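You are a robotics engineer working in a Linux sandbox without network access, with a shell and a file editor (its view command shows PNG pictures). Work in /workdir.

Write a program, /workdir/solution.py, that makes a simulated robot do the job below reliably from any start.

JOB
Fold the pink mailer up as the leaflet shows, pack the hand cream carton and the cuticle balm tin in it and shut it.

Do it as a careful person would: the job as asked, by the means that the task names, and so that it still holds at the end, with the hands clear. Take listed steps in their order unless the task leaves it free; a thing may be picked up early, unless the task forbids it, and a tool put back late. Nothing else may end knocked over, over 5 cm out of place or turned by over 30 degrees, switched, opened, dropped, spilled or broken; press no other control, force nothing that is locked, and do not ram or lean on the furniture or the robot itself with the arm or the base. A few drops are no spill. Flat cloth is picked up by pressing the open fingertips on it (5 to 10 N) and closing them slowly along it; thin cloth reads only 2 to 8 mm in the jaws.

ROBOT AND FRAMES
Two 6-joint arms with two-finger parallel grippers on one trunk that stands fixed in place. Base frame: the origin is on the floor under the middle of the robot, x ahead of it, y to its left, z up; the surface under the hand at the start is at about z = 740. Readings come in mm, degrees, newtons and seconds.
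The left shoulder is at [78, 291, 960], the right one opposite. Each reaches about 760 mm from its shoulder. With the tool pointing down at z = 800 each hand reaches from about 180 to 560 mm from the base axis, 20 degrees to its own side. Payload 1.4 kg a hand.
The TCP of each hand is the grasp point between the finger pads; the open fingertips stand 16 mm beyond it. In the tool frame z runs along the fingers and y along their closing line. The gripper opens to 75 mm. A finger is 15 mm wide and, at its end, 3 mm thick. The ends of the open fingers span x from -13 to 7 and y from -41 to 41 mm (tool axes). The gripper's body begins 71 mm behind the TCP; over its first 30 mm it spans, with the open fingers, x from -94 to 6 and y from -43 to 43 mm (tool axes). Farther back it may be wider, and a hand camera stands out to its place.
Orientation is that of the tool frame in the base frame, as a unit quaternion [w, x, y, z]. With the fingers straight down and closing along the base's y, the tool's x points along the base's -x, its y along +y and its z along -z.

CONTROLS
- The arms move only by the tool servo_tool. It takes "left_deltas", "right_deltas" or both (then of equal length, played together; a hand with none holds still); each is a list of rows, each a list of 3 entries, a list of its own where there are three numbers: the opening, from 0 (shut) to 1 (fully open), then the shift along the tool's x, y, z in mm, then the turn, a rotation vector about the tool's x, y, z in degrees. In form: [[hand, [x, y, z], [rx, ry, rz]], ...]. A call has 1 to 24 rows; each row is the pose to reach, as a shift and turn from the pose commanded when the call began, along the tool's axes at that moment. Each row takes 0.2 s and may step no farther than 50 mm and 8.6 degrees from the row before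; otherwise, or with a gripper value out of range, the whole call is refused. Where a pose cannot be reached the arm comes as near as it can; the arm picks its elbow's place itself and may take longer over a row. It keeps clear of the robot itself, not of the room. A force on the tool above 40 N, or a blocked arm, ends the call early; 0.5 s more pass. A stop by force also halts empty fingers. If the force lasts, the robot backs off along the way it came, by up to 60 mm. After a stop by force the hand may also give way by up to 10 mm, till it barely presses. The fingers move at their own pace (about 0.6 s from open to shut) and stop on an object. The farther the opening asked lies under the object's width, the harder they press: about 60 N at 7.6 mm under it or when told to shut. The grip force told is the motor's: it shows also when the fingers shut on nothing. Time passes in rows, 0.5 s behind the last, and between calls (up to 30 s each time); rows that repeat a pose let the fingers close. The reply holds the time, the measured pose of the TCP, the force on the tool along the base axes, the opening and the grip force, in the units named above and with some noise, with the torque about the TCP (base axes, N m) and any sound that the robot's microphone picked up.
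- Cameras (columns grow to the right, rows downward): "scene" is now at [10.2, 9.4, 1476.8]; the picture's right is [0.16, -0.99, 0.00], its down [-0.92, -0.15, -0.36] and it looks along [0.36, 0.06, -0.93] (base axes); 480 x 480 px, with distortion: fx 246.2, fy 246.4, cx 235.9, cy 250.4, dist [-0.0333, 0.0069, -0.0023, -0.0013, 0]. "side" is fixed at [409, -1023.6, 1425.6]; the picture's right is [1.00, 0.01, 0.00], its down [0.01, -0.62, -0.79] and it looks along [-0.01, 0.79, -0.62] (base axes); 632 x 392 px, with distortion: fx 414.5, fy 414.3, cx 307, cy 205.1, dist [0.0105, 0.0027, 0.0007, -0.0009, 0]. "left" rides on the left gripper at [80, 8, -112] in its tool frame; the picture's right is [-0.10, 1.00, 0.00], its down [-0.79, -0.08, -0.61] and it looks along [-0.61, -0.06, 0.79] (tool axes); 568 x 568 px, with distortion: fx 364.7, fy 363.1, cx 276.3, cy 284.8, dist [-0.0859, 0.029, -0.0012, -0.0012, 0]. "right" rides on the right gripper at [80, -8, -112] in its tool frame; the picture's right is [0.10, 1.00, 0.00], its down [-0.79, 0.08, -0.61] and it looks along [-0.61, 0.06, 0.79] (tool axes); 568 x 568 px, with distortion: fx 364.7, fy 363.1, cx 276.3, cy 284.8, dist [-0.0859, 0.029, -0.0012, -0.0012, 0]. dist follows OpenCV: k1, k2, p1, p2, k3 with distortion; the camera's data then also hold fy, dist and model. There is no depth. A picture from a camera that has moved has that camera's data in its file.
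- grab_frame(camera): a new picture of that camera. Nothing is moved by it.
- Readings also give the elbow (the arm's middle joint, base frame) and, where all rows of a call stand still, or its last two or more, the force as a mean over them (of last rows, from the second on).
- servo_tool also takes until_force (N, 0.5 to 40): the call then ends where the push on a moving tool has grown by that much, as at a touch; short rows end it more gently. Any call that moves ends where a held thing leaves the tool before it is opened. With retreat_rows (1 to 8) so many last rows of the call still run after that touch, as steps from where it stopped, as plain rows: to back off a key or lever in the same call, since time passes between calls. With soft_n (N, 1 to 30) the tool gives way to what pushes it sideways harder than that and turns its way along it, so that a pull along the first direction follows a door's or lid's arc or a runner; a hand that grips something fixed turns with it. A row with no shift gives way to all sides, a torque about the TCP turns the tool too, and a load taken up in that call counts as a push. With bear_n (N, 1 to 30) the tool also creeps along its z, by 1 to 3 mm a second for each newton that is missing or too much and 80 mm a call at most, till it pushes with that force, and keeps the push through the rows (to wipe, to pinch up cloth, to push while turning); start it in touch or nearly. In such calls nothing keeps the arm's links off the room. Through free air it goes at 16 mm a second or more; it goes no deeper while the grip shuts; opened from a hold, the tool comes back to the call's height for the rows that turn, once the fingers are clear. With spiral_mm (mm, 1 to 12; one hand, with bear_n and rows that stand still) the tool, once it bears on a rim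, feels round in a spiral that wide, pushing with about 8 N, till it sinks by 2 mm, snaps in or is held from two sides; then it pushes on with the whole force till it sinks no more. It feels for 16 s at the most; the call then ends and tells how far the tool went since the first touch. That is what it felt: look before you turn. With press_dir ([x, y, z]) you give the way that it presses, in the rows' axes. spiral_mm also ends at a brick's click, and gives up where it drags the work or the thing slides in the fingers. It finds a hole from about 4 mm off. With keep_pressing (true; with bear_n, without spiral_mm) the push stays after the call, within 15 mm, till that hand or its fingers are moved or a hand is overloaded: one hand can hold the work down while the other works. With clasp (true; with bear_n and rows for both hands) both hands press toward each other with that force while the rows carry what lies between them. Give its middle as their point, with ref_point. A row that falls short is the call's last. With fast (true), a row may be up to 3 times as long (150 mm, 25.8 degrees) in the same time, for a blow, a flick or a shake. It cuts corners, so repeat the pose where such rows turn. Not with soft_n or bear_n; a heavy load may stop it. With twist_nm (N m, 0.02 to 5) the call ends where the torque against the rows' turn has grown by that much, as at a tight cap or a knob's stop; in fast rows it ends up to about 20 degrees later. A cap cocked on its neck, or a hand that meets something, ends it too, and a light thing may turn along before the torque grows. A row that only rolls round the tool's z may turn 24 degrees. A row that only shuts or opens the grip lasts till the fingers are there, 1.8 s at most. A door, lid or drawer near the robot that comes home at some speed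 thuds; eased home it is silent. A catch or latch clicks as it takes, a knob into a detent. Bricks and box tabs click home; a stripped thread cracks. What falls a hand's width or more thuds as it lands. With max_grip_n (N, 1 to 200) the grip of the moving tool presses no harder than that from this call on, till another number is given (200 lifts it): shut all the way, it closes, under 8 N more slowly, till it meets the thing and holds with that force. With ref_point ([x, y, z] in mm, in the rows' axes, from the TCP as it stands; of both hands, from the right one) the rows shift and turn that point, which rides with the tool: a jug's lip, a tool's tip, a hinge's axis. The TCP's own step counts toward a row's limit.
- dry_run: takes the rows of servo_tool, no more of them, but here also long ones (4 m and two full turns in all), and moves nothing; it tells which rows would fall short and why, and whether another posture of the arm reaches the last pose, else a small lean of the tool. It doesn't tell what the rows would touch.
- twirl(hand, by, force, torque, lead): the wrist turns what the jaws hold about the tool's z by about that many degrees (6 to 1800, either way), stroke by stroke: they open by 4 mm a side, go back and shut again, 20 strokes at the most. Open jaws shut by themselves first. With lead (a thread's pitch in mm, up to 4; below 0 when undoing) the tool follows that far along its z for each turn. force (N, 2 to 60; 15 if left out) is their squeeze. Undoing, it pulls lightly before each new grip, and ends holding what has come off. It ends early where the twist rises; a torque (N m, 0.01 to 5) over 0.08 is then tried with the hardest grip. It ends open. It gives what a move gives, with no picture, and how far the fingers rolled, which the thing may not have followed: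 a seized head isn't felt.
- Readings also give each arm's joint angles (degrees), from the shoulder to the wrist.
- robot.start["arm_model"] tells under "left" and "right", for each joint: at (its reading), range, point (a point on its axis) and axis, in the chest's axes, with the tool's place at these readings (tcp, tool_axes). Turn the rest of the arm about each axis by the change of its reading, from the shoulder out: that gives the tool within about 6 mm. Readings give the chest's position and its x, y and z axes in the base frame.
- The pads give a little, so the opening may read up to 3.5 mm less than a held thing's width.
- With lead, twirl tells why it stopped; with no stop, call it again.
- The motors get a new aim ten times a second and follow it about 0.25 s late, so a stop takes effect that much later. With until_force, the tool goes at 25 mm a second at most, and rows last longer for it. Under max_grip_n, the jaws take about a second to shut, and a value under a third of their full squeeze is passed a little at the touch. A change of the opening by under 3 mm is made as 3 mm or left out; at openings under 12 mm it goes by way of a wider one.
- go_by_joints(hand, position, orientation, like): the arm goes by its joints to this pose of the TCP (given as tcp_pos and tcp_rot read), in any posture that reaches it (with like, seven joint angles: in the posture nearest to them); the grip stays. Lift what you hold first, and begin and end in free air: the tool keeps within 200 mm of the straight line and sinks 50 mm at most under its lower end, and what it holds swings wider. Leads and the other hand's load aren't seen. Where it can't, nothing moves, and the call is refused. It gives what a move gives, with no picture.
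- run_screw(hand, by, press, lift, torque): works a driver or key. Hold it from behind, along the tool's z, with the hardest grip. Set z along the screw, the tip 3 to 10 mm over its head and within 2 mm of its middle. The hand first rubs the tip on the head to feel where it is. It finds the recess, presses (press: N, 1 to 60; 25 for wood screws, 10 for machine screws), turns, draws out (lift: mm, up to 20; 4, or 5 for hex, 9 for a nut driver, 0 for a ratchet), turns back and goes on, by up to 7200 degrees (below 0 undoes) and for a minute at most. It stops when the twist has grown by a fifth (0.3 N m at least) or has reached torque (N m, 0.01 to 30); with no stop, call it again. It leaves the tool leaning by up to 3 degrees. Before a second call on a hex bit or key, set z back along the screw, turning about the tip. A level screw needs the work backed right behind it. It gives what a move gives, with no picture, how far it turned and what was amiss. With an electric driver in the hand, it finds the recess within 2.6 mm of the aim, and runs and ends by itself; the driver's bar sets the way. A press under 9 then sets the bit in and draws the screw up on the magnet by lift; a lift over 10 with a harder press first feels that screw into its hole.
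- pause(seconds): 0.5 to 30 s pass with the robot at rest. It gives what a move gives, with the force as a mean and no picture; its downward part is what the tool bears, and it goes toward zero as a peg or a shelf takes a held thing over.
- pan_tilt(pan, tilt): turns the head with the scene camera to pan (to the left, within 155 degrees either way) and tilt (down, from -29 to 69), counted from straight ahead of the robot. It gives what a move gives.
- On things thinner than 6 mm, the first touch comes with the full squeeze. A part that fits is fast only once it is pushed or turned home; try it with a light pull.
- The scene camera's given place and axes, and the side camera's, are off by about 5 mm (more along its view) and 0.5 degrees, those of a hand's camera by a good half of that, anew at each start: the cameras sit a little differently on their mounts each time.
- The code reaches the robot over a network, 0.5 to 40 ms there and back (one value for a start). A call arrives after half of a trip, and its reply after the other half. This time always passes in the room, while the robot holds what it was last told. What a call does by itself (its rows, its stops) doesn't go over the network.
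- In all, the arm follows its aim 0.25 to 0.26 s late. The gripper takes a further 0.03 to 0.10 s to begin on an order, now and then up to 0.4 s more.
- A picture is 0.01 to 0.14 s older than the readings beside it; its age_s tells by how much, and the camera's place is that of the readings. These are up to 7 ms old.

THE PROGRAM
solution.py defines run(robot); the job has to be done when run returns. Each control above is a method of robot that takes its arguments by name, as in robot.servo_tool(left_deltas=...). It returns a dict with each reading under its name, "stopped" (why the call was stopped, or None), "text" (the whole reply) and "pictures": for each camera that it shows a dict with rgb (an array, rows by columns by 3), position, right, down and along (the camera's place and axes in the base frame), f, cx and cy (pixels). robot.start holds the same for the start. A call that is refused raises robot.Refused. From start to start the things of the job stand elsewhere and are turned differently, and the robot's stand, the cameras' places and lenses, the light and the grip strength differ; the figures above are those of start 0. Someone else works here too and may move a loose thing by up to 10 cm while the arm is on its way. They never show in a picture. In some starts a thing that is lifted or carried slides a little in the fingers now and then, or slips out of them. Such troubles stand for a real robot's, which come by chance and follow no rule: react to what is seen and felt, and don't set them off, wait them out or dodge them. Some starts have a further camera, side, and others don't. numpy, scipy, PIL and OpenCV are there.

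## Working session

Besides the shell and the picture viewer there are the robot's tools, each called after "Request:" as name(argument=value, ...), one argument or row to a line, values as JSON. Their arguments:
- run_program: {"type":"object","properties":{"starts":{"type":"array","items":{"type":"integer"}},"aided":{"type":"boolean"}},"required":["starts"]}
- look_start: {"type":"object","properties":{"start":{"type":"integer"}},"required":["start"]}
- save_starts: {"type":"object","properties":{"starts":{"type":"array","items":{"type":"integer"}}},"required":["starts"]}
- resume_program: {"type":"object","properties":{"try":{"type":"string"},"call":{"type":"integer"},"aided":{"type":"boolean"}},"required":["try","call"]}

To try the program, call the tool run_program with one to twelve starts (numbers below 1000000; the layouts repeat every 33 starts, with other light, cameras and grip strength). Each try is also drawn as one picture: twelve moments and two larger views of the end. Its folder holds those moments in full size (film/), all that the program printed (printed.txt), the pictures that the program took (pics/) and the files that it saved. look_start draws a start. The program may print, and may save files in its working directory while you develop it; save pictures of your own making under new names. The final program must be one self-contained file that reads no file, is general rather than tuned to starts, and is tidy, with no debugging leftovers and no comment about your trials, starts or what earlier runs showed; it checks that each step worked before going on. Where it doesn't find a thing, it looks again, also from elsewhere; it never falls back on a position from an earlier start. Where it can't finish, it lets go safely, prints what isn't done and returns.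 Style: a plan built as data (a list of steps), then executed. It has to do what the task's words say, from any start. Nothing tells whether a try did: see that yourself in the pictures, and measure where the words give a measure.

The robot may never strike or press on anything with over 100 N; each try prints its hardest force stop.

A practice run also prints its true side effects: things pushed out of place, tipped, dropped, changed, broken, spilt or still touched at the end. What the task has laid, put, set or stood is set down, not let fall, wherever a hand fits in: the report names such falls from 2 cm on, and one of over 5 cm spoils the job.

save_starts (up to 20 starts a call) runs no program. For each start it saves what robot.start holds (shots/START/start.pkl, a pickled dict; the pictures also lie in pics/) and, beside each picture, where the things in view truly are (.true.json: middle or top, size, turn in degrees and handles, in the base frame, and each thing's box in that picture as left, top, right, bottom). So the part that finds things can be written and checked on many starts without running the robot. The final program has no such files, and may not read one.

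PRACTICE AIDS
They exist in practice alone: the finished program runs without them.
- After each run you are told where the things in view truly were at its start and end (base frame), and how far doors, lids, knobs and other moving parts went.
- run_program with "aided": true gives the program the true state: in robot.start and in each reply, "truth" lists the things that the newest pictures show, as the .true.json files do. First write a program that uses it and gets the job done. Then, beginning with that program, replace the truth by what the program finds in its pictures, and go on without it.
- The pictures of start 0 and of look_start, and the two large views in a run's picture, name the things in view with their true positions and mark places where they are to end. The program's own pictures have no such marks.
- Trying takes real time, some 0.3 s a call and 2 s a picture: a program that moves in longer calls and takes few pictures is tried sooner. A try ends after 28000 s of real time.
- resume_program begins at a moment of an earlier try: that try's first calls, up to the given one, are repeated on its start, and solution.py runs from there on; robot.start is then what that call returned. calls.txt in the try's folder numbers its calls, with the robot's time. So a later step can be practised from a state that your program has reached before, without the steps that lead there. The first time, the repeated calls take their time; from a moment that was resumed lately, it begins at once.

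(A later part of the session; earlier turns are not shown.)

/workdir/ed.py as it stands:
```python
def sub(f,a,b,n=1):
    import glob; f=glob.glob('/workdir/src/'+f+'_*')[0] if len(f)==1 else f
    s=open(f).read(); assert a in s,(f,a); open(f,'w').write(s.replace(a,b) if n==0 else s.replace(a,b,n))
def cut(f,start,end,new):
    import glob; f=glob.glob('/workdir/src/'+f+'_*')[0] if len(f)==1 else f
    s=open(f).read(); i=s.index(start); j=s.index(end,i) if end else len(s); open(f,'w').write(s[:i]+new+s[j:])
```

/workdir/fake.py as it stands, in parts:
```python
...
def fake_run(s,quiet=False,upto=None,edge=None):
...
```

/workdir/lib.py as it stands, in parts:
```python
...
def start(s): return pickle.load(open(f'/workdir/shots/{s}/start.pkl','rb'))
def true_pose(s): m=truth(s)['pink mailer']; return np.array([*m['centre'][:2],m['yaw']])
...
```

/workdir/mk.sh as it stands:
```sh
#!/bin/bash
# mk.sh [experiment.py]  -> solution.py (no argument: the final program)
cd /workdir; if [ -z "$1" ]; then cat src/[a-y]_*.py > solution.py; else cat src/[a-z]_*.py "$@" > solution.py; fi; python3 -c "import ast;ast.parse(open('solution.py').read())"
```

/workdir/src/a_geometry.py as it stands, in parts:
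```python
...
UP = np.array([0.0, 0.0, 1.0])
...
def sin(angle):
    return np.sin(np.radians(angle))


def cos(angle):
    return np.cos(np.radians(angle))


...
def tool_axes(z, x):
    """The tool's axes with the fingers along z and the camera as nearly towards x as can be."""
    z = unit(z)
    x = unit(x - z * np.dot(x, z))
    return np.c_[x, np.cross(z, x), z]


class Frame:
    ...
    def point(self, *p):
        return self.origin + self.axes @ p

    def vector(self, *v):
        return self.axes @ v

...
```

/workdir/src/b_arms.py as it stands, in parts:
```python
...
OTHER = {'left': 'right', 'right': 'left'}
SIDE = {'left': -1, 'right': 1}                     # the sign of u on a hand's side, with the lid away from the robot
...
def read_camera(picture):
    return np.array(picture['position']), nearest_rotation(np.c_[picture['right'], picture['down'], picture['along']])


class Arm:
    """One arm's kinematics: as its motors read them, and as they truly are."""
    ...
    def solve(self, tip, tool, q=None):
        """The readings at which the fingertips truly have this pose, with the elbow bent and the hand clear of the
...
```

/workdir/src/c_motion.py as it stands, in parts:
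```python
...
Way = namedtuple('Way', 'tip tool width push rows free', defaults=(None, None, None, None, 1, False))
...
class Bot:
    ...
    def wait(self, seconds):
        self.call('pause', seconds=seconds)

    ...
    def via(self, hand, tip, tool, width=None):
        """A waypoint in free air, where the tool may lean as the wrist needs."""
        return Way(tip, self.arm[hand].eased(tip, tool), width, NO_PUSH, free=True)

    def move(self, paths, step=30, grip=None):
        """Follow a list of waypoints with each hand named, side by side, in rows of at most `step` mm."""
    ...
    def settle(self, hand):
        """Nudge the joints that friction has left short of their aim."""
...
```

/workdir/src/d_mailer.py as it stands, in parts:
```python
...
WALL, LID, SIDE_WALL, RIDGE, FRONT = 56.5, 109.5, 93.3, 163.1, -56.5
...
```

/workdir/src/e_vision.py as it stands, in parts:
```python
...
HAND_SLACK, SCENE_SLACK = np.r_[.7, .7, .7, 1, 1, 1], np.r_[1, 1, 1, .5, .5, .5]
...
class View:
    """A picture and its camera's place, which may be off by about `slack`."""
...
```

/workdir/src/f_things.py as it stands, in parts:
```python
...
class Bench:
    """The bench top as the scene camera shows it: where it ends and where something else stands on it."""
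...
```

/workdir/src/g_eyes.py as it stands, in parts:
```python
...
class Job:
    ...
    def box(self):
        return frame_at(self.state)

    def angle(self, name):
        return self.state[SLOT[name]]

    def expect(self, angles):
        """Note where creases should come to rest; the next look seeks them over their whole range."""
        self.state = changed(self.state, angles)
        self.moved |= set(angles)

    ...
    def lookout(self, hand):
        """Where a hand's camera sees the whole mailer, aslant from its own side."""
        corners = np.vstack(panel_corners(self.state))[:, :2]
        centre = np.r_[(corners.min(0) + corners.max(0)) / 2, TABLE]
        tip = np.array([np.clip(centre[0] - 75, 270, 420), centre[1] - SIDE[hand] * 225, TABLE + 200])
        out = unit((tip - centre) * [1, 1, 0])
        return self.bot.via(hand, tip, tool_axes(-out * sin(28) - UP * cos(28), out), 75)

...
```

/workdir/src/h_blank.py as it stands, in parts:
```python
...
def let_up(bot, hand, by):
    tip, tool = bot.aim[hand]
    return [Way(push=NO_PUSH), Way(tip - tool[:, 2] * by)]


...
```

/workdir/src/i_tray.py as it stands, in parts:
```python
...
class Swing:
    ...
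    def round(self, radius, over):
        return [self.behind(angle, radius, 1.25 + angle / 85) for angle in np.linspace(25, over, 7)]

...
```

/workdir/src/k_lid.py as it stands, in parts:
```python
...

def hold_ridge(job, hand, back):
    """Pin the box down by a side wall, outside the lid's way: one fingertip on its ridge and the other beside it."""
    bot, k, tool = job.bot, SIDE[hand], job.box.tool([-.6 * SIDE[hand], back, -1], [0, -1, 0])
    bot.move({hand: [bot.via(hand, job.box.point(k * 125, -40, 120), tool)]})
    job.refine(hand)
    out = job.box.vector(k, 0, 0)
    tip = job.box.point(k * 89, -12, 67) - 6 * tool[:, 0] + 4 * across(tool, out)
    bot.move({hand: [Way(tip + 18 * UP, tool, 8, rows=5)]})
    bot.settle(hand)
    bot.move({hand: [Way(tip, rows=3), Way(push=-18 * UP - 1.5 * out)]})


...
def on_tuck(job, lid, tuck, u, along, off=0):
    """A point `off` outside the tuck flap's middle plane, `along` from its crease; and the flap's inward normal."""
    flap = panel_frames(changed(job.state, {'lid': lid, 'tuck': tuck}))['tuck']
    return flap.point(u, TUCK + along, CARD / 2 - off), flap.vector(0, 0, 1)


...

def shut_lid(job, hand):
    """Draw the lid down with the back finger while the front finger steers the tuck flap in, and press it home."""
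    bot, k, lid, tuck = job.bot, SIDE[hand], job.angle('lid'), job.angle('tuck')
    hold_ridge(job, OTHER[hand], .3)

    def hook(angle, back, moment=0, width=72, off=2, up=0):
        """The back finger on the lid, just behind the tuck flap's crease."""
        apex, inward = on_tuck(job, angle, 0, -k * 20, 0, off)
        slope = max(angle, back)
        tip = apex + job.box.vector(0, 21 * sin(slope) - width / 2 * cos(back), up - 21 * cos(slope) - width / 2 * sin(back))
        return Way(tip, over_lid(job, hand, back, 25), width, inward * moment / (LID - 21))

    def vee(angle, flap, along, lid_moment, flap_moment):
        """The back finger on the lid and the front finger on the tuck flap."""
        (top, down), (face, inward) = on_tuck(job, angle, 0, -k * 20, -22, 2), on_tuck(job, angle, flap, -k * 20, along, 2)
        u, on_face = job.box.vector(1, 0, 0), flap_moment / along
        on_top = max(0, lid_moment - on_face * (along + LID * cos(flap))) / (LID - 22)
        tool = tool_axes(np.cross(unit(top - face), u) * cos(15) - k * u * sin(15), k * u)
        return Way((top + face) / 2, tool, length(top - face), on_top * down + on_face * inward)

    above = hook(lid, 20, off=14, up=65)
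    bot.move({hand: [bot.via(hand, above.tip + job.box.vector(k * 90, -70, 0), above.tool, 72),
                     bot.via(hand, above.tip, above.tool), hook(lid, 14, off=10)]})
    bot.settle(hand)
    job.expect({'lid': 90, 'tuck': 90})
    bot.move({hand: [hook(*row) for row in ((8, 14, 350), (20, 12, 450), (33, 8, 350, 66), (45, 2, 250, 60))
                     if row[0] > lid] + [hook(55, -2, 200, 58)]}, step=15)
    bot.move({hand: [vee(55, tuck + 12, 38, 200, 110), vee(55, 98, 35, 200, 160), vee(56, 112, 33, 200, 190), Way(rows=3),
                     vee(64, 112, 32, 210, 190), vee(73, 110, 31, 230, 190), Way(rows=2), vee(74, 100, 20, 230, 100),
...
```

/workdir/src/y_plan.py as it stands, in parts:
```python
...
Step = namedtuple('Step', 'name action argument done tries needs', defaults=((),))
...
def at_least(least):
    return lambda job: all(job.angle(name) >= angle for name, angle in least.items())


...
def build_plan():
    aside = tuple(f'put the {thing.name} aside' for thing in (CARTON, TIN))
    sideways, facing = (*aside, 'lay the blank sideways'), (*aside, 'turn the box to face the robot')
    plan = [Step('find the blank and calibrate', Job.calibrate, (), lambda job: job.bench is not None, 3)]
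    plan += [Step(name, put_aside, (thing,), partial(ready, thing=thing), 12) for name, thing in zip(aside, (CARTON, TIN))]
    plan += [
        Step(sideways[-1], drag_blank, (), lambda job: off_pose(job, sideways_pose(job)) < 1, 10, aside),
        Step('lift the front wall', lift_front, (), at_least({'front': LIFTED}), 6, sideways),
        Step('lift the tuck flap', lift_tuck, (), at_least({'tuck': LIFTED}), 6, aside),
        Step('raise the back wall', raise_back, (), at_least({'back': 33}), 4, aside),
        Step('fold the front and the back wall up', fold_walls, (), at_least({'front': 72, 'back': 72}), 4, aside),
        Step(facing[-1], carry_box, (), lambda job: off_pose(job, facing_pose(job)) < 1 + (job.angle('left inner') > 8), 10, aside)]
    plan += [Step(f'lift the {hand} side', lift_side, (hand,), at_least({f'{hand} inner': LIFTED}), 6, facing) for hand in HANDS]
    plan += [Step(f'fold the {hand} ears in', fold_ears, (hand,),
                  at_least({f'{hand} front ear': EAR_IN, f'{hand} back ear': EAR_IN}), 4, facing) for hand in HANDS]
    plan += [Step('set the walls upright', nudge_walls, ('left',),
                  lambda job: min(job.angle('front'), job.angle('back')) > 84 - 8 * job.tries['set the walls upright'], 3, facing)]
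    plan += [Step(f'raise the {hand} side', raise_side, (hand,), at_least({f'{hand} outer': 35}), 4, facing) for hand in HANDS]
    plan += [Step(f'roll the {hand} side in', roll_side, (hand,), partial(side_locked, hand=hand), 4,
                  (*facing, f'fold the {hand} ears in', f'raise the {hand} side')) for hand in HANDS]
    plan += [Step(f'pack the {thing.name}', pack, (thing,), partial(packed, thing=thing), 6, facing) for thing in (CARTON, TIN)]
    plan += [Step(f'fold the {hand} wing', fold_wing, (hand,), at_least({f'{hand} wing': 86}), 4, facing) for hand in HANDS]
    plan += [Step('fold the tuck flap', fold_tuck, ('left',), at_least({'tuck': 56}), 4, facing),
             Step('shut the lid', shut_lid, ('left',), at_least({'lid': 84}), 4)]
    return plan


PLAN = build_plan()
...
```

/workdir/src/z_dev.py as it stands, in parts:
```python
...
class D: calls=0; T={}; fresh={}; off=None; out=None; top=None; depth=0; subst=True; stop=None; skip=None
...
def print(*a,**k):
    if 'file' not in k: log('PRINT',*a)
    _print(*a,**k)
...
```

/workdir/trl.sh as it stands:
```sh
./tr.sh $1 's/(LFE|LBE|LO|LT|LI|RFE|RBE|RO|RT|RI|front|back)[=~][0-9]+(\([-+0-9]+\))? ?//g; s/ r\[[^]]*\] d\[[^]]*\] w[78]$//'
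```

```bash
cd /workdir; sed -n 1,20p src/f_things.py; grep -n "def let_up" -A8 src/*.py; grep -n "def across" -A6 src/*.py; sed -n '/^def pack(/,$p' src/j_pack.py
```

```text
# ================================================================================================ bench and things

Thing = namedtuple('Thing', 'name outline height width mark u')      # u is where it goes in the box
CARTON = Thing('hand cream carton', tuple(mirrored([(45, -18), (45, 18)])), 20, 36, 'teal', -33)
TIN = Thing('cuticle balm tin', tuple((24.5 * cos(a), 24.5 * sin(a)) for a in range(0, 360, 15)), 18, 49, 'gold', 25)


def search_thing(view, bench, thing, pose, radius, floor=0):
    """The pose within `radius` at which the view shows the thing best, and how well (1 at best)."""
    mark = getattr(view, thing.mark)
    evidence = np.float32(np.where(view.lit, 2 * np.maximum(view.pale, mark) - 1, mark - (view.pink > .3)))
    top, at = TABLE + floor + thing.height, view.place[0]
    for radius, cell, turns in ((radius, 3, range(0, 180, 10)), (9, 1, range(-9, 10))):
        half, margin = int(radius / cell), int(85 / cell)
        x, y = (np.indices((2 * (half + margin) + 1,) * 2) - half - margin) * cell + pose[:2, None, None]
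        points = np.stack([x, y, np.full(x.shape, top)], -1)
        pixels, on_bench = view.project(points), bench.room(points[margin:-margin, margin:-margin]) > 0
        seen, marked, found = sample(evidence, pixels, 0), sample(mark, pixels, 0), []
        for yaw in pose[2] + np.array(turns if thing is CARTON else [0]):
            corners = thing.outline @ turn(UP, yaw)[:2, :2].T
src/h_blank.py:11:def let_up(bot, hand, by):
src/h_blank.py-12-    tip, tool = bot.aim[hand]
src/h_blank.py-13-    return [Way(push=NO_PUSH), Way(tip - tool[:, 2] * by)]
src/h_blank.py-14-
src/h_blank.py-15-
src/h_blank.py-16-def rise(bot, hand, by):
src/h_blank.py-17-    """Waypoints that stop pushing where the fingertips have got to, and lift them."""
src/h_blank.py-18-    tip = np.r_[bot.tip(hand)[0][:2], bot.aim[hand][0][2]]
src/h_blank.py-19-    return [Way(tip, push=NO_PUSH), Way(tip + by * UP)]
src/h_blank.py:22:def across(tool, towards):
src/h_blank.py-23-    """The fingers' closing line, in the sense that points along `towards`."""
src/h_blank.py-24-    return tool[:, 1] * np.sign(tool[:, 1] @ towards)
src/h_blank.py-25-
src/h_blank.py-26-
src/h_blank.py-27-class Crease(Frame):
src/h_blank.py-28-    """Axes under a crease: along it towards the robot, out into its flap, and up."""
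def pack(job, thing):
    """Take the thing over the wall and set it on the box's floor, clear of where the wings and the tuck flap go."""
    bot, box, along, inside = job.bot, job.box, job.state[2] + 90, in_box(job, thing)
    hand, z = pick(job, thing, *(Grasp(along, PACK_TILT, 0) if inside else next(grasps(job, thing, [PACK_TILT]))))
    tip, tool = bot.aim[hand][0], tilted(along, PACK_TILT)
    if inside:
        bot.move({hand: [Way(tip + 12 * UP), Way(box.point(thing.u, 2, z + 15), tool)]}, step=15)
    else:
        bot.move({hand: [Way(tip + 35 * UP), Way(box.point(SIDE[hand] * 175, -60, z + 90), tool, free=True),
                         Way(box.point(thing.u, -60, z + 90))]})
        job.refine(hand)
        box = job.box
        bot.move({hand: [Way(box.point(thing.u, -30, z + 82)), Way(box.point(thing.u, 1, z + 75), rows=3)]})
        bot.settle(hand)
    set_down(bot, box.point(thing.u, 3, z + CARD), 8)
    bot.move({hand: [Way(box.point(thing.u, -5, 80)), Way(box.point(thing.u, -50, 120))]}, step=25)
    pose, score = look_into_box(job, hand, thing)
    if score > .4:
        u, v, _ = np.transpose([job.box.local(frame_at(pose).point(*corner, 0)) for corner in thing.outline])
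        if np.abs(u).max() < 78 and v.min() > -50 and v.max() < 60:
            job.packed.add(thing.name)
        else:
            job.things[thing.name] = pose
```

```bash
cd /workdir; cat src/e_vision.py; cat lib.py ed.py
```

```text
# ========================================================================================================= vision

CELL, MAP_CORNER, MAP_SIZE = 4.0, np.array([0.0, -900.0]), (250, 450)     # a map of the table; its rows run along x
HAND_SLACK, SCENE_SLACK = np.r_[.7, .7, .7, 1, 1, 1], np.r_[1, 1, 1, .5, .5, .5]


def to_cells(p):
    return ((np.asarray(p)[..., :2] - MAP_CORNER) / CELL)[..., ::-1]


def map_points(z=TABLE):
    x, y = np.indices(MAP_SIZE) * CELL + MAP_CORNER[:, None, None]
    return np.stack([x, y, np.full(MAP_SIZE, z)], -1)


def sample(image, pixels, outside=np.nan):
    x, y = np.float32(pixels[..., 0]), np.float32(pixels[..., 1])
    return cv2.remap(image, x, y, cv2.INTER_LINEAR, borderValue=(outside,) * 4)


def nudged(place, by):
    return place[0] + by[:3], from_rotvec(by[3:] / LEVER) @ place[1]


class View:
    """A picture and its camera's place, which may be off by about `slack`."""

    def __init__(self, picture, place, slack):
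        self.place, self.slack = place, np.array(slack, float)
        self.focal = np.array([picture['f'], picture.get('fy', picture['f'])])
        self.centre, self.dist = np.array([picture['cx'], picture['cy']]), np.array(picture.get('dist', [0.0] * 5))
        self.rgb = cv2.GaussianBlur(np.float32(picture['rgb']), (0, 0), .8)
        red, green, blue = np.moveaxis(self.rgb, -1, 0)
        self.light = (red + green + blue) / 3
        self.lit = self.light > .45 * np.percentile(self.light, 85)      # the hands are dark
        pink = (red + blue - 2 * green) / (3 * self.light + 150)
        self.pink = np.float32((pink - np.clip(np.percentile(pink[self.lit], 15) + .005, -.04, .005)) / .1)
        self.card = np.float32(np.where(self.pink > .5, 1, np.where(self.lit, -1, 0)))
        warmth, verdure = np.log((red + 20) / (blue + 20)), np.log((green + 20) / (red + 20))
        wood = (self.card < 0) & (warmth > np.percentile(warmth[self.card < 0], 93) - .2)
        cool = np.median(warmth[wood]) - warmth
        self.wood = np.float32((self.card < 0) & (np.abs(cool) < .18) & (self.light > .7 * np.median(self.light[wood])))
        self.pale, self.gold = np.clip(cool / .12 - 1, 0, 1) * (self.pink < .5), np.clip(-cool / .15 - 1, 0, 1)
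        self.teal = np.clip((verdure - np.median(verdure[wood]) - .23) / .08, 0, 1)

    def project(self, points, place=None):
        at, look = place or self.place
        seen = (points - at) @ look
        x, y = (seen[..., i] / np.maximum(seen[..., 2], 1e-3) for i in (0, 1))
        k1, k2, p1, p2, k3 = self.dist
        r2 = np.minimum(x * x + y * y, 3.0)
        gain = 1 + r2 * (k1 + r2 * (k2 + r2 * k3))
        return self.centre + self.focal * np.stack([x * gain + 2 * p1 * x * y + p2 * (r2 + 2 * x * x),
                                                    y * gain + 2 * p2 * x * y + p1 * (r2 + 2 * y * y)], -1)

    def rays(self, pixels, place=None):
        matrix = np.array([[self.focal[0], 0, self.centre[0]], [0, self.focal[1], self.centre[1]], [0, 0, 1]])
        flat = cv2.undistortPoints(np.reshape(pixels, (-1, 1, 2)).astype(float), matrix, self.dist).reshape(-1, 2)
        return np.c_[flat, np.ones(len(flat))] @ (place or self.place)[1].T

    def shadow(self, points):
        """The places on the table that these points hide."""
        at = self.place[0]
        return at + (points - at) * ((TABLE - at[2]) / np.minimum(points[:, 2:] - at[2], -20))

    def from_above(self, image, z=TABLE):
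        return sample(image, self.project(map_points(z)), 0)


def outline_map(view, state):
    """The cells of the table's map that the mailer covers in this view."""
    covered = np.zeros(MAP_SIZE, np.float32)
    for corners in panel_corners(state):
        cv2.fillPoly(covered, [np.int32(to_cells(view.shadow(corners)) * 8)], 1, shift=3)
    return covered


def search_mailer(view, state, turns):
    """The pose, anywhere on the table and turned by one of `turns`, that covers the pink in the view best."""
    seen = view.from_above(view.card)
    for tried in (turns, (-3, 0, 3), (-1.5, 0, 1.5)):
        found = []
        for by in tried:
            turned = np.r_[state[:2], state[2] + by, state[3:]]
            covered = outline_map(view, turned)
            x, y, w, h = cv2.boundingRect(np.uint8(covered))
            scores = cv2.matchTemplate(np.pad(seen, 30), covered[y:y + h, x:x + w], cv2.TM_CCORR)
            _, score, _, (column, row) = cv2.minMaxLoc(scores)
            turned[:2] += CELL * np.array([row - 30 - y, column - 30 - x])
            found.append((score / covered.sum(), score, turned))
        share, _, state = max(found, key=lambda f: f[1])
    return state, share


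Rim = namedtuple('Rim', 'points index normal kind pixels weight', defaults=(None, None))
OUTLINE, CUT, SHADE = range(3)      # an edge shows against the table, as a line of bare card, or as a change of shade


def visible_rim(state, view, place, chosen=RIM):
    """The points of the panels' edges that a view should show."""
    frames, index, (at, look) = panel_frames(state), chosen[:, 4].astype(int), place
    points, normal = np.c_[chosen[:, :2], np.full(len(chosen), CARD / 2)], np.c_[chosen[:, 2:4], np.zeros(len(chosen))]
    where = placed(frames, points, index)
    pixels, depth = view.project(where, place), (where - at) @ look[:, 2]
    along, out, up = (view.project(placed(frames, points + d, index), place) - pixels
                      for d in (np.cross(UP, normal), normal, UP * CARD))
    scale = np.linalg.norm(along, axis=1)
    across = np.c_[along[:, 1], -along[:, 0]] / (scale[:, None] + 1e-9)
    across *= np.sign((out * across).sum(1))[:, None]
    band = (up * across).sum(1)
    facing = np.sign(((at - where) * (placed(frames, points + UP, index) - where)).sum(1))
    size = np.array(view.light.shape[::-1])
    keep = (depth > 30) & ((pixels > 4) & (pixels < size - 4)).all(1) & (scale * depth / view.focal[0] > .3)
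    points, index, across, band, facing, cut, where, pixels, depth = (
        a[keep] for a in (points, index, across, band, facing, chosen[:, 5] > 0, where, pixels, depth))
    if not keep.any():
        return Rim(points, index, across, index)
    rays = np.vstack([where - at] + [view.rays(pixels + across * k, place) for k in (2.5, 6)])
    before, *beside = first_hit(frames, at, rays, np.tile(index, 3)).reshape(3, -1)
    behind = np.minimum(*beside)
    kind = np.where(np.isinf(behind), OUTLINE, np.where(cut & (-band * facing > .7), CUT, SHADE))
    points[:, 2] += np.where(kind == CUT, 0, np.where(cut, facing, np.sign(band))) * CARD / 2
    keep = (before > 1 - 1 / depth) & (behind > depth + 8)
    return Rim(points[keep], index[keep], across[keep], kind[keep])


def match_rim(state, view, place, reach, chosen=RIM):
    """The visible rim, with the edges that the picture has within `reach` pixels of it."""
    rim = visible_rim(state, view, place, chosen)
    if not len(rim.index):
        return rim._replace(pixels=rim.normal, weight=np.zeros(0))
    pixels = view.project(placed(panel_frames(state), rim.points, rim.index), place)
    steps = np.arange(-reach - 3, reach + 3.1, .5)
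    lines = pixels[:, None] + rim.normal[:, None] * steps[None, :, None]
    pink, light, card = (sample(image, lines) for image in (view.pink, view.light, view.card))
    outline = (pink[:, 3:-9] - pink[:, 9:-3]) / .35 * (light[:, 9:-3] > .4 * light[:, 3:-9])
    flanks = np.minimum(pink[:, :-12], pink[:, 12:])
    cut = (flanks - pink[:, 6:-6]) / .12 * (flanks > .5)
    shade = np.abs(light[:, 3:-9] - light[:, 9:-3]) / (2 * light[:, 6:-6] + 1) / .025 * (flanks > .5)
    strength = np.nan_to_num(np.choose(rim.kind[:, None], [outline, cut, shade]))
    steps, rows = steps[6:-6], np.arange(len(pixels))
    best = np.clip((strength * (1 - .4 * (steps / reach) ** 2)).argmax(1), 1, len(steps) - 2)
    low, peak, high = (strength[rows, best + k] for k in (-1, 0, 1))
    offset = steps[best] + .5 * np.clip(.5 * (low - high) / np.minimum(low - 2 * peak + high, -1e-6), -1, 1)
    hidden = (np.abs(np.nan_to_num(card[:, reach * 2:-reach * 2])) < .5).mean(1) > .4
    weight = np.where(peak > 1, np.array([1, .7, .25])[rim.kind], np.where(hidden, np.nan, 0))
    return rim._replace(pixels=pixels + rim.normal * offset[:, None], weight=weight)


Fit = namedtuple('Fit', 'state places information matched share')


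def fit_mailer(state, slack, views, reaches=(14, 9, 5, 3, 3)):
    """Move the mailer (each of its numbers by about `slack`) and the cameras till its edges lie on the pictures'."""
    size = len(state)
    first, slack = np.r_[state, np.zeros(6 * len(views))], np.concatenate([slack] + [view.slack for view in views])
    now, free = first.copy(), np.flatnonzero(slack)

    def places(y):
        return [nudged(view.place, by) for view, by in zip(views, y[size:].reshape(-1, 6))]

    def misses(y, rims):
        frames = panel_frames(y)
        return np.concatenate([((view.project(placed(frames, rim.points, rim.index), place) - rim.pixels)
                                * rim.normal).sum(1) for view, place, rim in zip(views, places(y), rims)])

    for reach in reaches:
        rims = [match_rim(now, view, place, max(2, round(reach * view.focal[0] / 365)))
                for view, place in zip(views, places(now))]
        miss, found = misses(now, rims), np.concatenate([rim.weight for rim in rims])
        jac = np.array([(misses(now + .01 * np.eye(len(now))[k], rims) - miss) / .01 for k in free]).T
        step = np.zeros(len(free))
        for _ in range(5):
            weight = np.nan_to_num(found) / (1 + ((miss + jac @ step) * 5 / reach) ** 2) / (reach / 2) ** 2
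            information = jac.T @ (jac * weight[:, None])
            step = -np.linalg.solve(information + np.diag(slack[free] ** -2),
                                    jac.T @ (weight * miss) + (now - first)[free] / slack[free] ** 2)
        now[free] += step
    good = (found > 0) & (np.abs(miss + jac @ step) < 1.5)
    return Fit(now[:size], places(now), information, int(good.sum()), good.sum() / max(1, np.isfinite(found).sum()))


def carried_by(name):
    """The indices of a panel and of all that hang on it."""
    return [list(PANELS).index(name)] + [i for n, p in PANELS.items() if p.parent == name for i in carried_by(n)]


def search_crease(state, views, name, angles):
    """Of these angles of a crease, the one that the views bear out best, with a slight liking for the expected one."""
    chosen, scores = RIM[np.isin(RIM[:, 4], carried_by(name))], []
    seen = [view.from_above(view.card) for view in views]
    for angle in angles:
        tried, score = changed(state, {name: angle}), -abs(angle - state[SLOT[name]]) / 30
        for view, card in zip(views, seen):
            rim = match_rim(tried, view, view.place, 3, chosen)
            score += np.nansum(np.where(rim.weight == 0, -.3, rim.weight)) + (outline_map(view, tried) * card).sum() / 8
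        scores.append(score)
    return angles[int(np.argmax(scores))]


Sighting = namedtuple('Sighting', 'hand posture mount camera information')


def calibrate_arms(arms, sightings, first):
    """Fit both arms' calibrations to sightings of the blank, which lies near the pose `first`; gives its pose."""
    size, pose = len(CAL_MEAN), first.copy()
    for sweep in range(5):
        normal, blank = np.diag(np.r_[CAL_SIGMA, CAL_SIGMA, 5, 5, .8] ** -2), frame_at(pose)
        right = -normal @ np.concatenate([arms[hand].cal - CAL_MEAN for hand in HANDS] + [pose - first])
        for seen in sightings:
            (at, look), change = arms[seen.hand].camera(*seen.posture, seen.mount)
            seen_at, seen_look = blank.point(*seen.camera[0]), blank.axes @ seen.camera[1]
            error = np.r_[at - seen_at, LEVER * to_rotvec(look @ seen_look.T)]
            jac, start = np.zeros((6, len(right))), HANDS.index(seen.hand) * size
            jac[:, start:start + size] = change
            jac[:2, -3:-1] = -np.eye(2)
            jac[:, -1] = -np.radians(np.r_[np.cross(UP, seen_at - blank.origin), 0, 0, LEVER])
            wobble = change[:, :6] * [.1, .05, .05, .1, .15, .15]
            spread = np.linalg.inv(seen.information + 1e-3 * np.eye(6)) + wobble @ wobble.T + .1 * np.eye(6)
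            weight = np.linalg.inv(spread)
            weight /= 1 + (error @ weight @ error / 20 if sweep > 1 else 0)
            normal += jac.T @ weight @ jac
            right -= jac.T @ weight @ error
        step = np.linalg.solve(normal, right)
        for i, hand in enumerate(HANDS):
            arms[hand].cal = arms[hand].cal + step[i * size:(i + 1) * size]
        pose += step[-3:]
    return pose


import glob,json,pickle,time,sys,os
from PIL import Image,ImageDraw
for _f in sorted(glob.glob('/workdir/src/[a-y]_*.py')): exec(compile(open(_f).read(),_f,'exec'))
np.set_printoptions(precision=1,suppress=True,linewidth=170)
def truth(s):
    T={}
    for f in glob.glob(f'/workdir/shots/{s}/pics/*.true.json'):
        for t in json.load(open(f))['things']: T[t['name']]=t
    return T
def start(s): return pickle.load(open(f'/workdir/shots/{s}/start.pkl','rb'))
def true_pose(s): m=truth(s)['pink mailer']; return np.array([*m['centre'][:2],m['yaw']])
def sheet(ims,cols,path='v.png'):
    ims=[Image.fromarray(np.uint8(np.clip(i,0,255))) if isinstance(i,np.ndarray) else i for i in ims]; w=max(i.width for i in ims); h=max(i.height for i in ims)
    S=Image.new('RGB',(w*cols,h*((len(ims)+cols-1)//cols)))
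    for k,i in enumerate(ims): S.paste(i,(k%cols*w,k//cols*h))
    S.save(path)
def kept(path):
    k=pickle.load(open(path,'rb')); V=[]
    for p,place,slack in k['views']: p=dict(p); p['rgb']=cv2.imdecode(p['rgb'],1); v=View(p,place,slack); v.picture=p; V.append(v)
    k['views']=V; return k
def sub(f,a,b,n=1):
    import glob; f=glob.glob('/workdir/src/'+f+'_*')[0] if len(f)==1 else f
    s=open(f).read(); assert a in s,(f,a); open(f,'w').write(s.replace(a,b) if n==0 else s.replace(a,b,n))
def cut(f,start,end,new):
    import glob; f=glob.glob('/workdir/src/'+f+'_*')[0] if len(f)==1 else f
    s=open(f).read(); i=s.index(start); j=s.index(end,i) if end else len(s); open(f,'w').write(s[:i]+new+s[j:])
```

```bash
cd /workdir; cat > p.py <<'EOF'
exec(open('ed.py').read())
sub('k','def hold_ridge(job, hand, back):','def hold_ridge(job, hand, back, v=-12):')
sub('k','job.box.point(k * 89, -12, 67)','job.box.point(k * 89, v, 67)')
cut('k','def shut_lid(','    def hook(','''def bend_lid(job, hand):
    """Draw the lid forwards from behind with both fingertips, and hold it there till its crease has set."""
    bot, first = job.bot, job.angle('lid')
    hold_ridge(job, OTHER[hand], .3, 10)
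    tool = job.box.tool([0, .2, -1], [0, -1, 0])

    def behind(angle, moment=0, off=2, up=0):
        at, inward = on_tuck(job, angle, 0, -SIDE[hand] * 15, -24, off)
        return Way(at - 6 * tool[:, 0] + up * UP, tool, 45, inward * moment / (LID - 24))

    above = behind(first, off=16, up=65)
    bot.move({hand: [bot.via(hand, above.tip + job.box.vector(SIDE[hand] * 90, -70, 0), tool, 45),
                     bot.via(hand, above.tip, tool), behind(first, off=12)]})
    job.expect({'lid': 40})
    bot.move({hand: [behind(angle, 200) for angle in np.linspace(first + 5, 68, 6)]}, step=12)
    bot.wait(6)
    bot.move({hand: [behind(55), behind(40, off=5), behind(35, off=10, up=40), job.lookout(hand)]}, step=20)
    bot.move({OTHER[hand]: let_up(bot, OTHER[hand], 70)})


def shut_lid(job, hand):
    """Draw the lid down with the back finger while the front finger steers the tuck flap in, and press it home."""
    bot, k, lid, tuck = job.bot, SIDE[hand], job.angle('lid'), job.angle('tuck')
    hold_ridge(job, OTHER[hand], .3, 10)

''')
cut('k',"    above = hook(lid, 20",None,'''    above = hook(lid, 15, off=10, up=55)
    bot.move({hand: [bot.via(hand, above.tip + job.box.vector(k * 90, -70, 0), above.tool, 60),
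                     bot.via(hand, above.tip, above.tool), hook(lid, 8, off=10, up=8)]})
    bot.settle(hand)
    job.expect({'lid': 90, 'tuck': 90})
    bot.move({hand: [hook(max(lid, 45), 4, 100), hook(55, 0, 150, 58)]}, step=15)
    bot.move({hand: [vee(55, tuck + 12, 38, 150, 110), vee(55, 98, 35, 150, 160), vee(55, 112, 33, 150, 190), Way(rows=3),
                     vee(62, 112, 32, 180, 190), vee(69, 110, 30, 220, 190), Way(rows=2), vee(72, 100, 20, 230, 100),
                     hook(74, 16, 230, 36), hook(74, 12, 230), hook(82, 14, 300), hook(91, 16, 800)]}, step=15)
    bot.wait(8)
    bot.move({hand: [hook(90, 16), hook(90, 16, up=70)]})
    bot.move({OTHER[hand]: let_up(bot, OTHER[hand], 70)})
    bot.wait(5)

''')
sub('k','def hook(angle, back, moment=0, width=72,','def hook(angle, back, moment=0, width=60,')
sub('y',"""             Step('shut the lid', shut_lid, ('left',), at_least({'lid': 84}), 4)]""","""             Step('bend the lid forwards', bend_lid, ('left',), at_least({'lid': 28}), 5, facing),
             Step('shut the lid', shut_lid, ('left',), at_least({'lid': 84}), 4,
                  (*facing, 'fold the tuck flap', 'bend the lid forwards'))]""")
EOF
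python3 p.py; cat > e1.py <<'EOF'
PLAN[:]=[s._replace(tries=1) if s.name.startswith(('bend','shut')) else s for s in PLAN]
D.traced={'bend':4,'shut':3}; D.cams=('side','scene')
def resumed(job): D.skip='bend the lid forwards'
EOF
python3 fake.py 3 2>&1 | tail -12; ./mk.sh e1.py; grep -n "def fake_run" fake.py >/dev/null; cat tr.sh lg.sh
```

```text
3 TROUBLE bend the lid forwards the left hand cannot reach [515. -15. 888.] 91
bend the lid forwards 9s [420.   0. -90.]
3 TROUBLE bend the lid forwards the left hand cannot reach [515. -15. 888.] 91
bend the lid forwards 7s [420.   0. -90.]
3 TROUBLE bend the lid forwards the left hand cannot reach [515. -15. 888.] 91
bend the lid forwards 7s [420.   0. -90.]
3 TROUBLE bend the lid forwards the left hand cannot reach [515. -15. 888.] 91
bend the lid forwards 7s [420.   0. -90.]
3 TROUBLE bend the lid forwards the left hand cannot reach [515. -15. 888.] 91
bend the lid forwards 7s [420.   0. -90.]
3 could not bend the lid forwards
3 puth putc layb liftf liftf liftt liftt raiseb foldf turnb turnb liftl liftl liftr liftr foldl foldr setw raisel raiser rolll rollr packh packc foldl foldr foldt bendl bendl bendl bendl bendl 943 533
#!/bin/bash
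# tr.sh RUN sed-expr : traces
grep '>\|!!\|STEP\|look' runs/$1_start*/log.txt | sed -E "s/ +/ /g; s/\[ /[/g; s/\(the readings.*//; ${2:-}" | cut -c1-200
#!/bin/bash
# lg.sh RUN [from-pattern] : compact logs
for d in runs/$1_start*; do echo "== $d"; python3 - $d/log.txt "${2:-STEP}" <<'P'
import sys,re
on=False; out=''
for l in open(sys.argv[1]):
    l=l.rstrip(); on=on or re.search(sys.argv[2],l)
    if not on: continue
    if 'refine' in l:
        m=re.search(r'err \[(.*)\]',l)
        if m and max(abs(float(x)) for x in m.group(1).split())<3.5: continue
    if '  !! ' in l: l=re.sub(r'\(the readings are.*|; the commanded pose.*|approached as far as the arm can: ','',l)
    if 'PRINT' in l: l=l[:130]
    if 'STEP' in l: out+='\n'+re.sub(r'\b(the|STEP|and) | t=\d+','',l)+':'
    elif 'look' in l: out+=re.sub(r'\s+',' ',re.sub(r'^\d+\s+look \S+s',' ',l)).replace('[ ','[')
    else: out+=('\n' if '>' in l else ' ')+re.sub(r'\s+',' ',l)[:220].replace('[ ','[')
print(out)
P
done
```

```bash
cd /workdir; grep -n "def eased" -A14 src/b_arms.py; cat > t5.py <<'EOF'
exec(open('lib.py').read())
a=Arm(start(3),'left')
for x in (420,450,480,500,520,540):
  print(x,[min([b for b in range(-10,50,2) if a.solve(np.array([x,-15,z]),tool_axes([sin(b),0,-cos(b)],[-1,0,0])) is not None] or [99]) for z in (830,860,890,920,955)],
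  [min([b for b in range(-20,50,2) if a.solve(np.array([x,-15,z]),tool_axes([sin(b)*cos(25),-sin(25),-cos(b)*cos(25)],[0,1,0])) is not None] or [99]) for z in (830,860,890,920,955)])
EOF
python3 t5.py; grep -n "depth" src/*.py | grep -v e_vision
```

```text
146:    def eased(self, p, tool):
147-        """The tool, leaned outwards as far as the wrist needs at p."""
148-        for lean in range(0, 70, 3):
149-            leaned = turn(np.cross(self.outward(p), UP), lean) @ tool
150-            q = self.solve(p, leaned)
151-            if q is not None and q[3] < 82:
152-                return leaned
153-        return tool
154-
155-
420 [0, 2, 6, 10, 16] [-20, -20, -16, -12, -8]
450 [8, 10, 12, 16, 22] [-14, -12, -8, -6, 0]
480 [14, 16, 20, 22, 28] [-6, -4, -2, 2, 6]
500 [18, 20, 24, 26, 30] [-2, 0, 2, 6, 10]
520 [22, 24, 28, 30, 34] [2, 4, 8, 10, 14]
540 [26, 28, 32, 34, 38] [6, 8, 12, 14, 18]
src/g_eyes.py:32:        self.state = self.scene_place = self.bench = self.lead = self.depth = None
src/g_eyes.py:110:        self.depth = max(390, self.bench.edge + 100)
src/h_blank.py:51:    return np.array([job.depth, -k * 65, job.state[2] + wrap(90 - 90 * k - job.state[2])])
src/i_tray.py:11:    return np.array([job.depth + 30, 0, job.state[2] + wrap(270 - job.state[2])])
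src/j_pack.py:35:    way = np.r_[np.linspace(job.box.point(*MIDDLE)[:2], [job.depth, 0], 12), [[job.depth + 105, 0]]]
src/z_dev.py:4:class D: calls=0; T={}; fresh={}; off=None; out=None; top=None; depth=0; subst=True; stop=None; skip=None
src/z_dev.py:93:    if not D.depth:
src/z_dev.py:96:    D.depth+=1
src/z_dev.py:98:    finally: D.depth-=1
```

```bash
cd /workdir; cat > p.py <<'EOF'
exec(open('ed.py').read())
cut('k',"    tool = job.box.tool([0, .2, -1], [0, -1, 0])","    job.expect({'lid': 40})",'''
    def behind(angle, moment=0, off=2, up=0):
        tool = job.box.tool([-.45 * k, .25, -1], [0, -1, 0])
        at, inward = on_tuck(job, angle, 0, -k * 25, -24, off + max(0, 14 - angle) * .4)
        return Way(at - 6 * tool[:, 0] + up * UP, tool, 0, inward * moment / (LID - 24))

    above = behind(first, off=12, up=60)
    bot.move({hand: [bot.via(hand, above.tip + job.box.vector(k * 90, -70, 0), above.tool, 0),
                     bot.via(hand, above.tip, above.tool), behind(first, off=9)]})
''')
sub('k',"    bot, first = job.bot, job.angle('lid')\n","    bot, k, first = job.bot, SIDE[hand], job.angle('lid')\n")
sub('k',"from behind with both fingertips,","from behind,")
EOF
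python3 p.py; python3 fake.py 3 2>&1 | tail -8; python3 fake.py 3 q 2>&1 | tail -3; cat > t5.py <<'EOF'
exec(open('lib.py').read())
o=[]
for s in sorted(map(int,os.listdir('shots'))):
    if s>32: continue
    pic=start(s)['pictures']['scene']; b=Bench(View(pic,read_camera(pic),SCENE_SLACK),np.r_[true_pose(s),np.zeros(16)]); o.append((s,round(b.edge)))
print(o)
EOF
python3 t5.py
```

```text
pack the cuticle balm tin 38s [420.   0. -90.]
  ~~ pack the cuticle balm tin r bar/RT 2[25,4,0] bar/RI 1[25,4,0]
fold the left wing 43s [420.   0. -90.]
fold the right wing 44s [420.   0. -90.]
fold the tuck flap 36s [420.   0. -90.]
bend the lid forwards 32s [420.   0. -90.]
shut the lid 43s [420.   0. -90.]
3 puth putc layb liftf liftf liftt liftt raiseb foldf turnb turnb liftl liftl liftr liftr foldl foldr setw raisel raiser rolll rollr packh packc foldl foldr foldt bendl shutl 980 525
3 puth putc layb liftf liftf liftt liftt raiseb foldf turnb turnb liftl liftl liftr liftr foldl foldr setw raisel raiser rolll rollr packh packc foldl foldr foldt bendl shutl 980 525
[(0, 192), (1, 204), (2, 196), (3, 256), (4, 204), (5, 188), (6, 212), (7, 292), (8, 220), (9, 196), (10, 196), (11, 208), (12, 248), (13, 248), (14, 196), (15, 188), (16, 208), (17, 188), (18, 192), (19, 192), (20, 256), (21, 192), (22, 208), (23, 252), (24, 256), (25, 252), (26, 252), (27, 308), (28, 304), (29, 224), (30, 260), (31, 216), (32, 212)]
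```

```bash
cd /workdir; python3 -c "
import sys; sys.argv=['x']; __name__='m'
exec(open('fake.py').read()); fake_run(3,True,None,418)" | tail -5; ./mk.sh e1.py
```

```text
3 TROUBLE bend the lid forwards the left hand cannot reach [546. -24. 888.] 91
3 TROUBLE bend the lid forwards the left hand cannot reach [546. -24. 888.] 91
3 TROUBLE bend the lid forwards the left hand cannot reach [546. -24. 888.] 91
3 could not bend the lid forwards
3 puth putc layb liftf liftf liftt liftt raiseb foldf turnb turnb liftl liftl liftr liftr foldl foldr setw raisel raiser rolll rollr packh packc foldl foldr foldt bendl bendl bendl bendl bendl 943 533
```

Request:
resume_program(
  try="runs/078_start28",
  call=667,
  aided=true,
)

```text
start 28: the program ran to its end; ended at 1262 s after 254 calls; force stops 0; side effects: none; picture: runs/079_start28/film.png
truly, at the start (base frame, mm): pink mailer middle [454.0, 17.0, 741.0], turned -60.0 degrees; hand cream carton middle [680.0, 358.0, 750.0], turned -60.0 degrees; pink mailer inside top [458.0, 19.0, 743.0], turned -60.0 degrees; cuticle balm tin middle [566.0, -309.0, 749.0], turned -163.0 degrees; pink mailer front wall middle [378.0, -27.0, 741.0], turned to 0.0 degrees (shut 90.0, open 0.0); pink mailer right front ear middle [437.0, -126.0, 741.0], turned to -0.0 degrees (shut 90.0, open 0.0); pink mailer left front ear middle [322.0, 73.0, 741.0], turned to -0.0 degrees (shut 90.0, open 0.0); pink mailer right outer wall middle [517.0, -91.0, 741.0], turned to -0.0 degrees (shut 90.0, open 0.0); pink mailer right wall top middle [534.0, -121.0, 741.0], turned to 0.0 degrees (shut 90.0, open 0.0); pink mailer left outer wall middle [392.0, 125.0, 741.0], turned to -0.0 degrees (shut 90.0, open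 0.0); pink mailer left inner wall middle [357.0, 185.0, 741.0], turned to 0.0 degrees (shut 90.0, open 0.0); pink mailer right inner wall middle [551.0, -151.0, 741.0], turned to 0.0 degrees (shut 90.0, open 0.0); pink mailer left wall top middle [374.0, 156.0, 741.0], turned to 0.0 degrees (shut 90.0, open 0.0); pink mailer back wall middle [530.0, 61.0, 741.0], turned to -0.0 degrees (shut 90.0, open 0.0); pink mailer right back ear middle [587.0, -39.0, 741.0], turned to 0.0 degrees (shut 90.0, open 0.0); pink mailer left back ear middle [472.0, 160.0, 741.0], turned to 0.0 degrees (shut 90.0, open 0.0)
truly, at the end (base frame, mm): pink mailer middle [445.0, 11.0, 741.0], turned -92.0 degrees
truly, parts that move: pink mailer front wall turns from 90 (shut) to 0 (open) degrees: 0 at the start, 0 to 89.9 on the way, 89.3 at the end; pink mailer right front ear turns from 90 (shut) to 0 (open) degrees: -0 at the start, -0 to 90 on the way, 89.5 at the end; pink mailer left front ear turns from 90 (shut) to 0 (open) degrees: -0 at the start, -0 to -0 on the way, -0 at the end; pink mailer right outer wall turns from 90 (shut) to 0 (open) degrees: -0 at the start, -0 to 90.4 on the way, 89.7 at the end; pink mailer right wall top turns from 90 (shut) to 0 (open) degrees: 0 at the start, 0 to 79.5 on the way, 78.8 at the end; pink mailer left outer wall turns from 90 (shut) to 0 (open) degrees: -0 at the start, -0 to 89.6 on the way, 89.6 at the end; pink mailer left inner wall turns from 90 (shut) to 0 (open) degrees: 0 at the start, 0 to 90.8 on the way, 90.8 at the end; pink mailer right inner wall turns from 90 (shut) to 0 (open) degrees: 0 at the start, 0 to 100.5 on the way, 100.5 at the end
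```

```bash
cd /workdir; ./trl.sh 079 | grep -E "l\[|!!|STEP|look" | cut -c1-170
```

```text
669 STEP bend the lid forwards t=1137
721 > [429.5 3.4 267.3] tuck=66 LW=97 RW=97 | l[24 75 156] d[-1.1 4 13.3] w0
724 > [429.5 3.4 267.3] lid=15 tuck=65 LW=97 RW=97 | l[23 39 143] d[-1.5 21.5 -0.2] w0
727 > [429.5 3.4 267.3] lid=40 tuck=65 LW=97 RW=97 | l[22 8 129] d[1.1 20 7.8] w0
730 > [429.5 3.4 267.3] lid=67 tuck=65 LW=97 RW=97 | l[23 -14 99] d[4.3 14.2 7.6] w0
734 > [429.5 3.4 267.3] lid=40 tuck=65 LW=97 RW=97 | l[24 9 132] d[0.3 -2 1.4] w0
737 > [429.5 3.4 267.3] lid=40 tuck=65 LW=97 RW=97 | l[2 15 180] d[2.3 0.8 -9.7] w6
772 look 1.3s [429.5 4.4 267.3] err[-1.3 0.3 0.2] lid=40 tuck=65 LW=97 RW=97(+3) 
772 STEP shut the lid t=1188
809 > [429.5 4.4 267.3] lid=40 tuck=65 LW=97 RW=97 | l[-151 -84 189] d[-1.4 -0.2 2.8] w67
812 > [429.5 4.4 267.3] lid=40 tuck=65 LW=97 RW=97 | l[-74 -96 181] d[-3.5 0.4 2.3] w60
815 > [429.5 4.4 267.3] lid=40 tuck=65 LW=97 RW=97 | l[-3 -39 188] d[-1.2 1 1.6] w60
818 > [429.5 4.4 267.3] lid=41 tuck=68 LW=97 RW=97 | l[22 -27 142] d[1.9 -1.7 3.9] w60
821 > [429.5 4.4 267.3] lid=41 tuck=68 LW=97 RW=97 | l[21 -26 143] d[4.1 -3.4 -2.4] w60
824 > [429.5 4.4 267.3] lid=41 tuck=69 LW=97 RW=97 | l[20 -26 142] d[4.6 -3.9 -1.2] w60
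827 > [429.5 4.4 267.3] lid=55 tuck=66 LW=97 RW=97 | l[18 -47 117] d[1.3 5.1 7.3] w60
830 > [429.5 4.4 267.3] lid=59 tuck=66 LW=97 RW=96 | l[19 -51 112] d[3 6.6 8.3] w57
833 > [429.5 4.4 267.3] lid=59 tuck=69 LW=97 RW=96 | l[17 -44 107] d[0.1 -0.4 -2.2] w53
836 > [429.5 4.4 267.3] lid=60 tuck=85 LW=97 RW=96 | l[18 -41 103] d[-0.3 -8.2 -6.2] w47
839 > [429.5 4.4 267.3] lid=60 tuck=101 LW=97 RW=96 | l[17 -36 103] d[1.6 -10.7 -5.6] w38
842 > [429.5 4.4 267.3] lid=62 tuck=107 LW=97 RW=96 | l[17 -36 99] d[2.9 -10.7 -8.1] w35
845 > [429.5 4.4 267.3] lid=66 tuck=113 LW=97 RW=96 | l[17 -36 90] d[5.7 -4.4 4.7] w34
848 > [429.5 4.4 267.3] lid=70 tuck=115 LW=96 RW=96 | l[18 -37 84] d[6.4 -2.7 7 ] w34
851 > [429.5 4.4 267.3] lid=71 tuck=113 LW=96 RW=95 | l[17 -36 87] d[1.8 -7.9 -1.8] w30
854 > [429.5 4.4 267.3] lid=75 tuck=104 LW=96 RW=95 | l[18 -40 84] d[2.2 -1.3 -1.6] w31
857 > [429.5 4.4 267.3] lid=75 tuck=101 LW=96 RW=95 | l[17 -43 84] d[6.7 16.4 16 ] w34
860 > [429.5 4.4 267.3] lid=86 tuck=93 LW=96 RW=95 | l[17 -57 65] d[10.3 22.9 19.9] w60
863 > [429.5 4.4 267.3] lid=92 tuck=88 LW=96 RW=95 | l[14 -59 54] d[28.2 39.3 44 ] w60
867 > [429.5 4.4 267.3] lid=92 tuck=88 LW=96 RW=95 | l[15 -61 75] d[-7.9 -1.8 -11.6] w60
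870 > [429.5 4.4 267.3] lid=92 tuck=88 LW=96 RW=95 | l[18 -61 126] d[-4.2 -1.2 -7.6] w60
873 > [429.5 4.4 267.3] lid=92 tuck=88 LW=96 RW=95 | l[18 -61 126] d[-4 -1.2 -7.6] w60
876 > [430.5 5.4 267.3] lid=92 tuck=88 LW=96 RW=95 | l[19 -62 126] d[-3.9 -1.2 -7.4] w60
879 > [430.5 5.4 267.3] lid=92 tuck=88 LW=96 RW=95 | l[19 -62 126] d[-3.9 -1 -7.5] w60
883 > [430.5 5.4 267.3] lid=92 tuck=88 LW=96 RW=95 | l[-42 -50 141] d[3 1.4 -3.9] w63 r[156 -18 143] d[-0.4 -0.2 -5.2] w24
886 > [430.5 5.4 267.3] lid=92 tuck=88 LW=96 RW=95 | l[-104 -49 157] d[1 1.3 -4.9] w66 r[181 -31 163] d[-0.5 1.5 -3.1] w39
889 > [430.5 5.4 267.3] lid=92 tuck=88 LW=96 RW=95 | l[-159 -57 176] d[0.8 4.4 -2.9] w69 r[204 -46 181] d[-0.9 2.4 -0.6] w55
900 look 1.5s [430.5 5.4 267.3] err[-1.2 -0.4 -0.2] lid=92(-6) tuck=88 LW=96(+3) RW=95(+5) 
```

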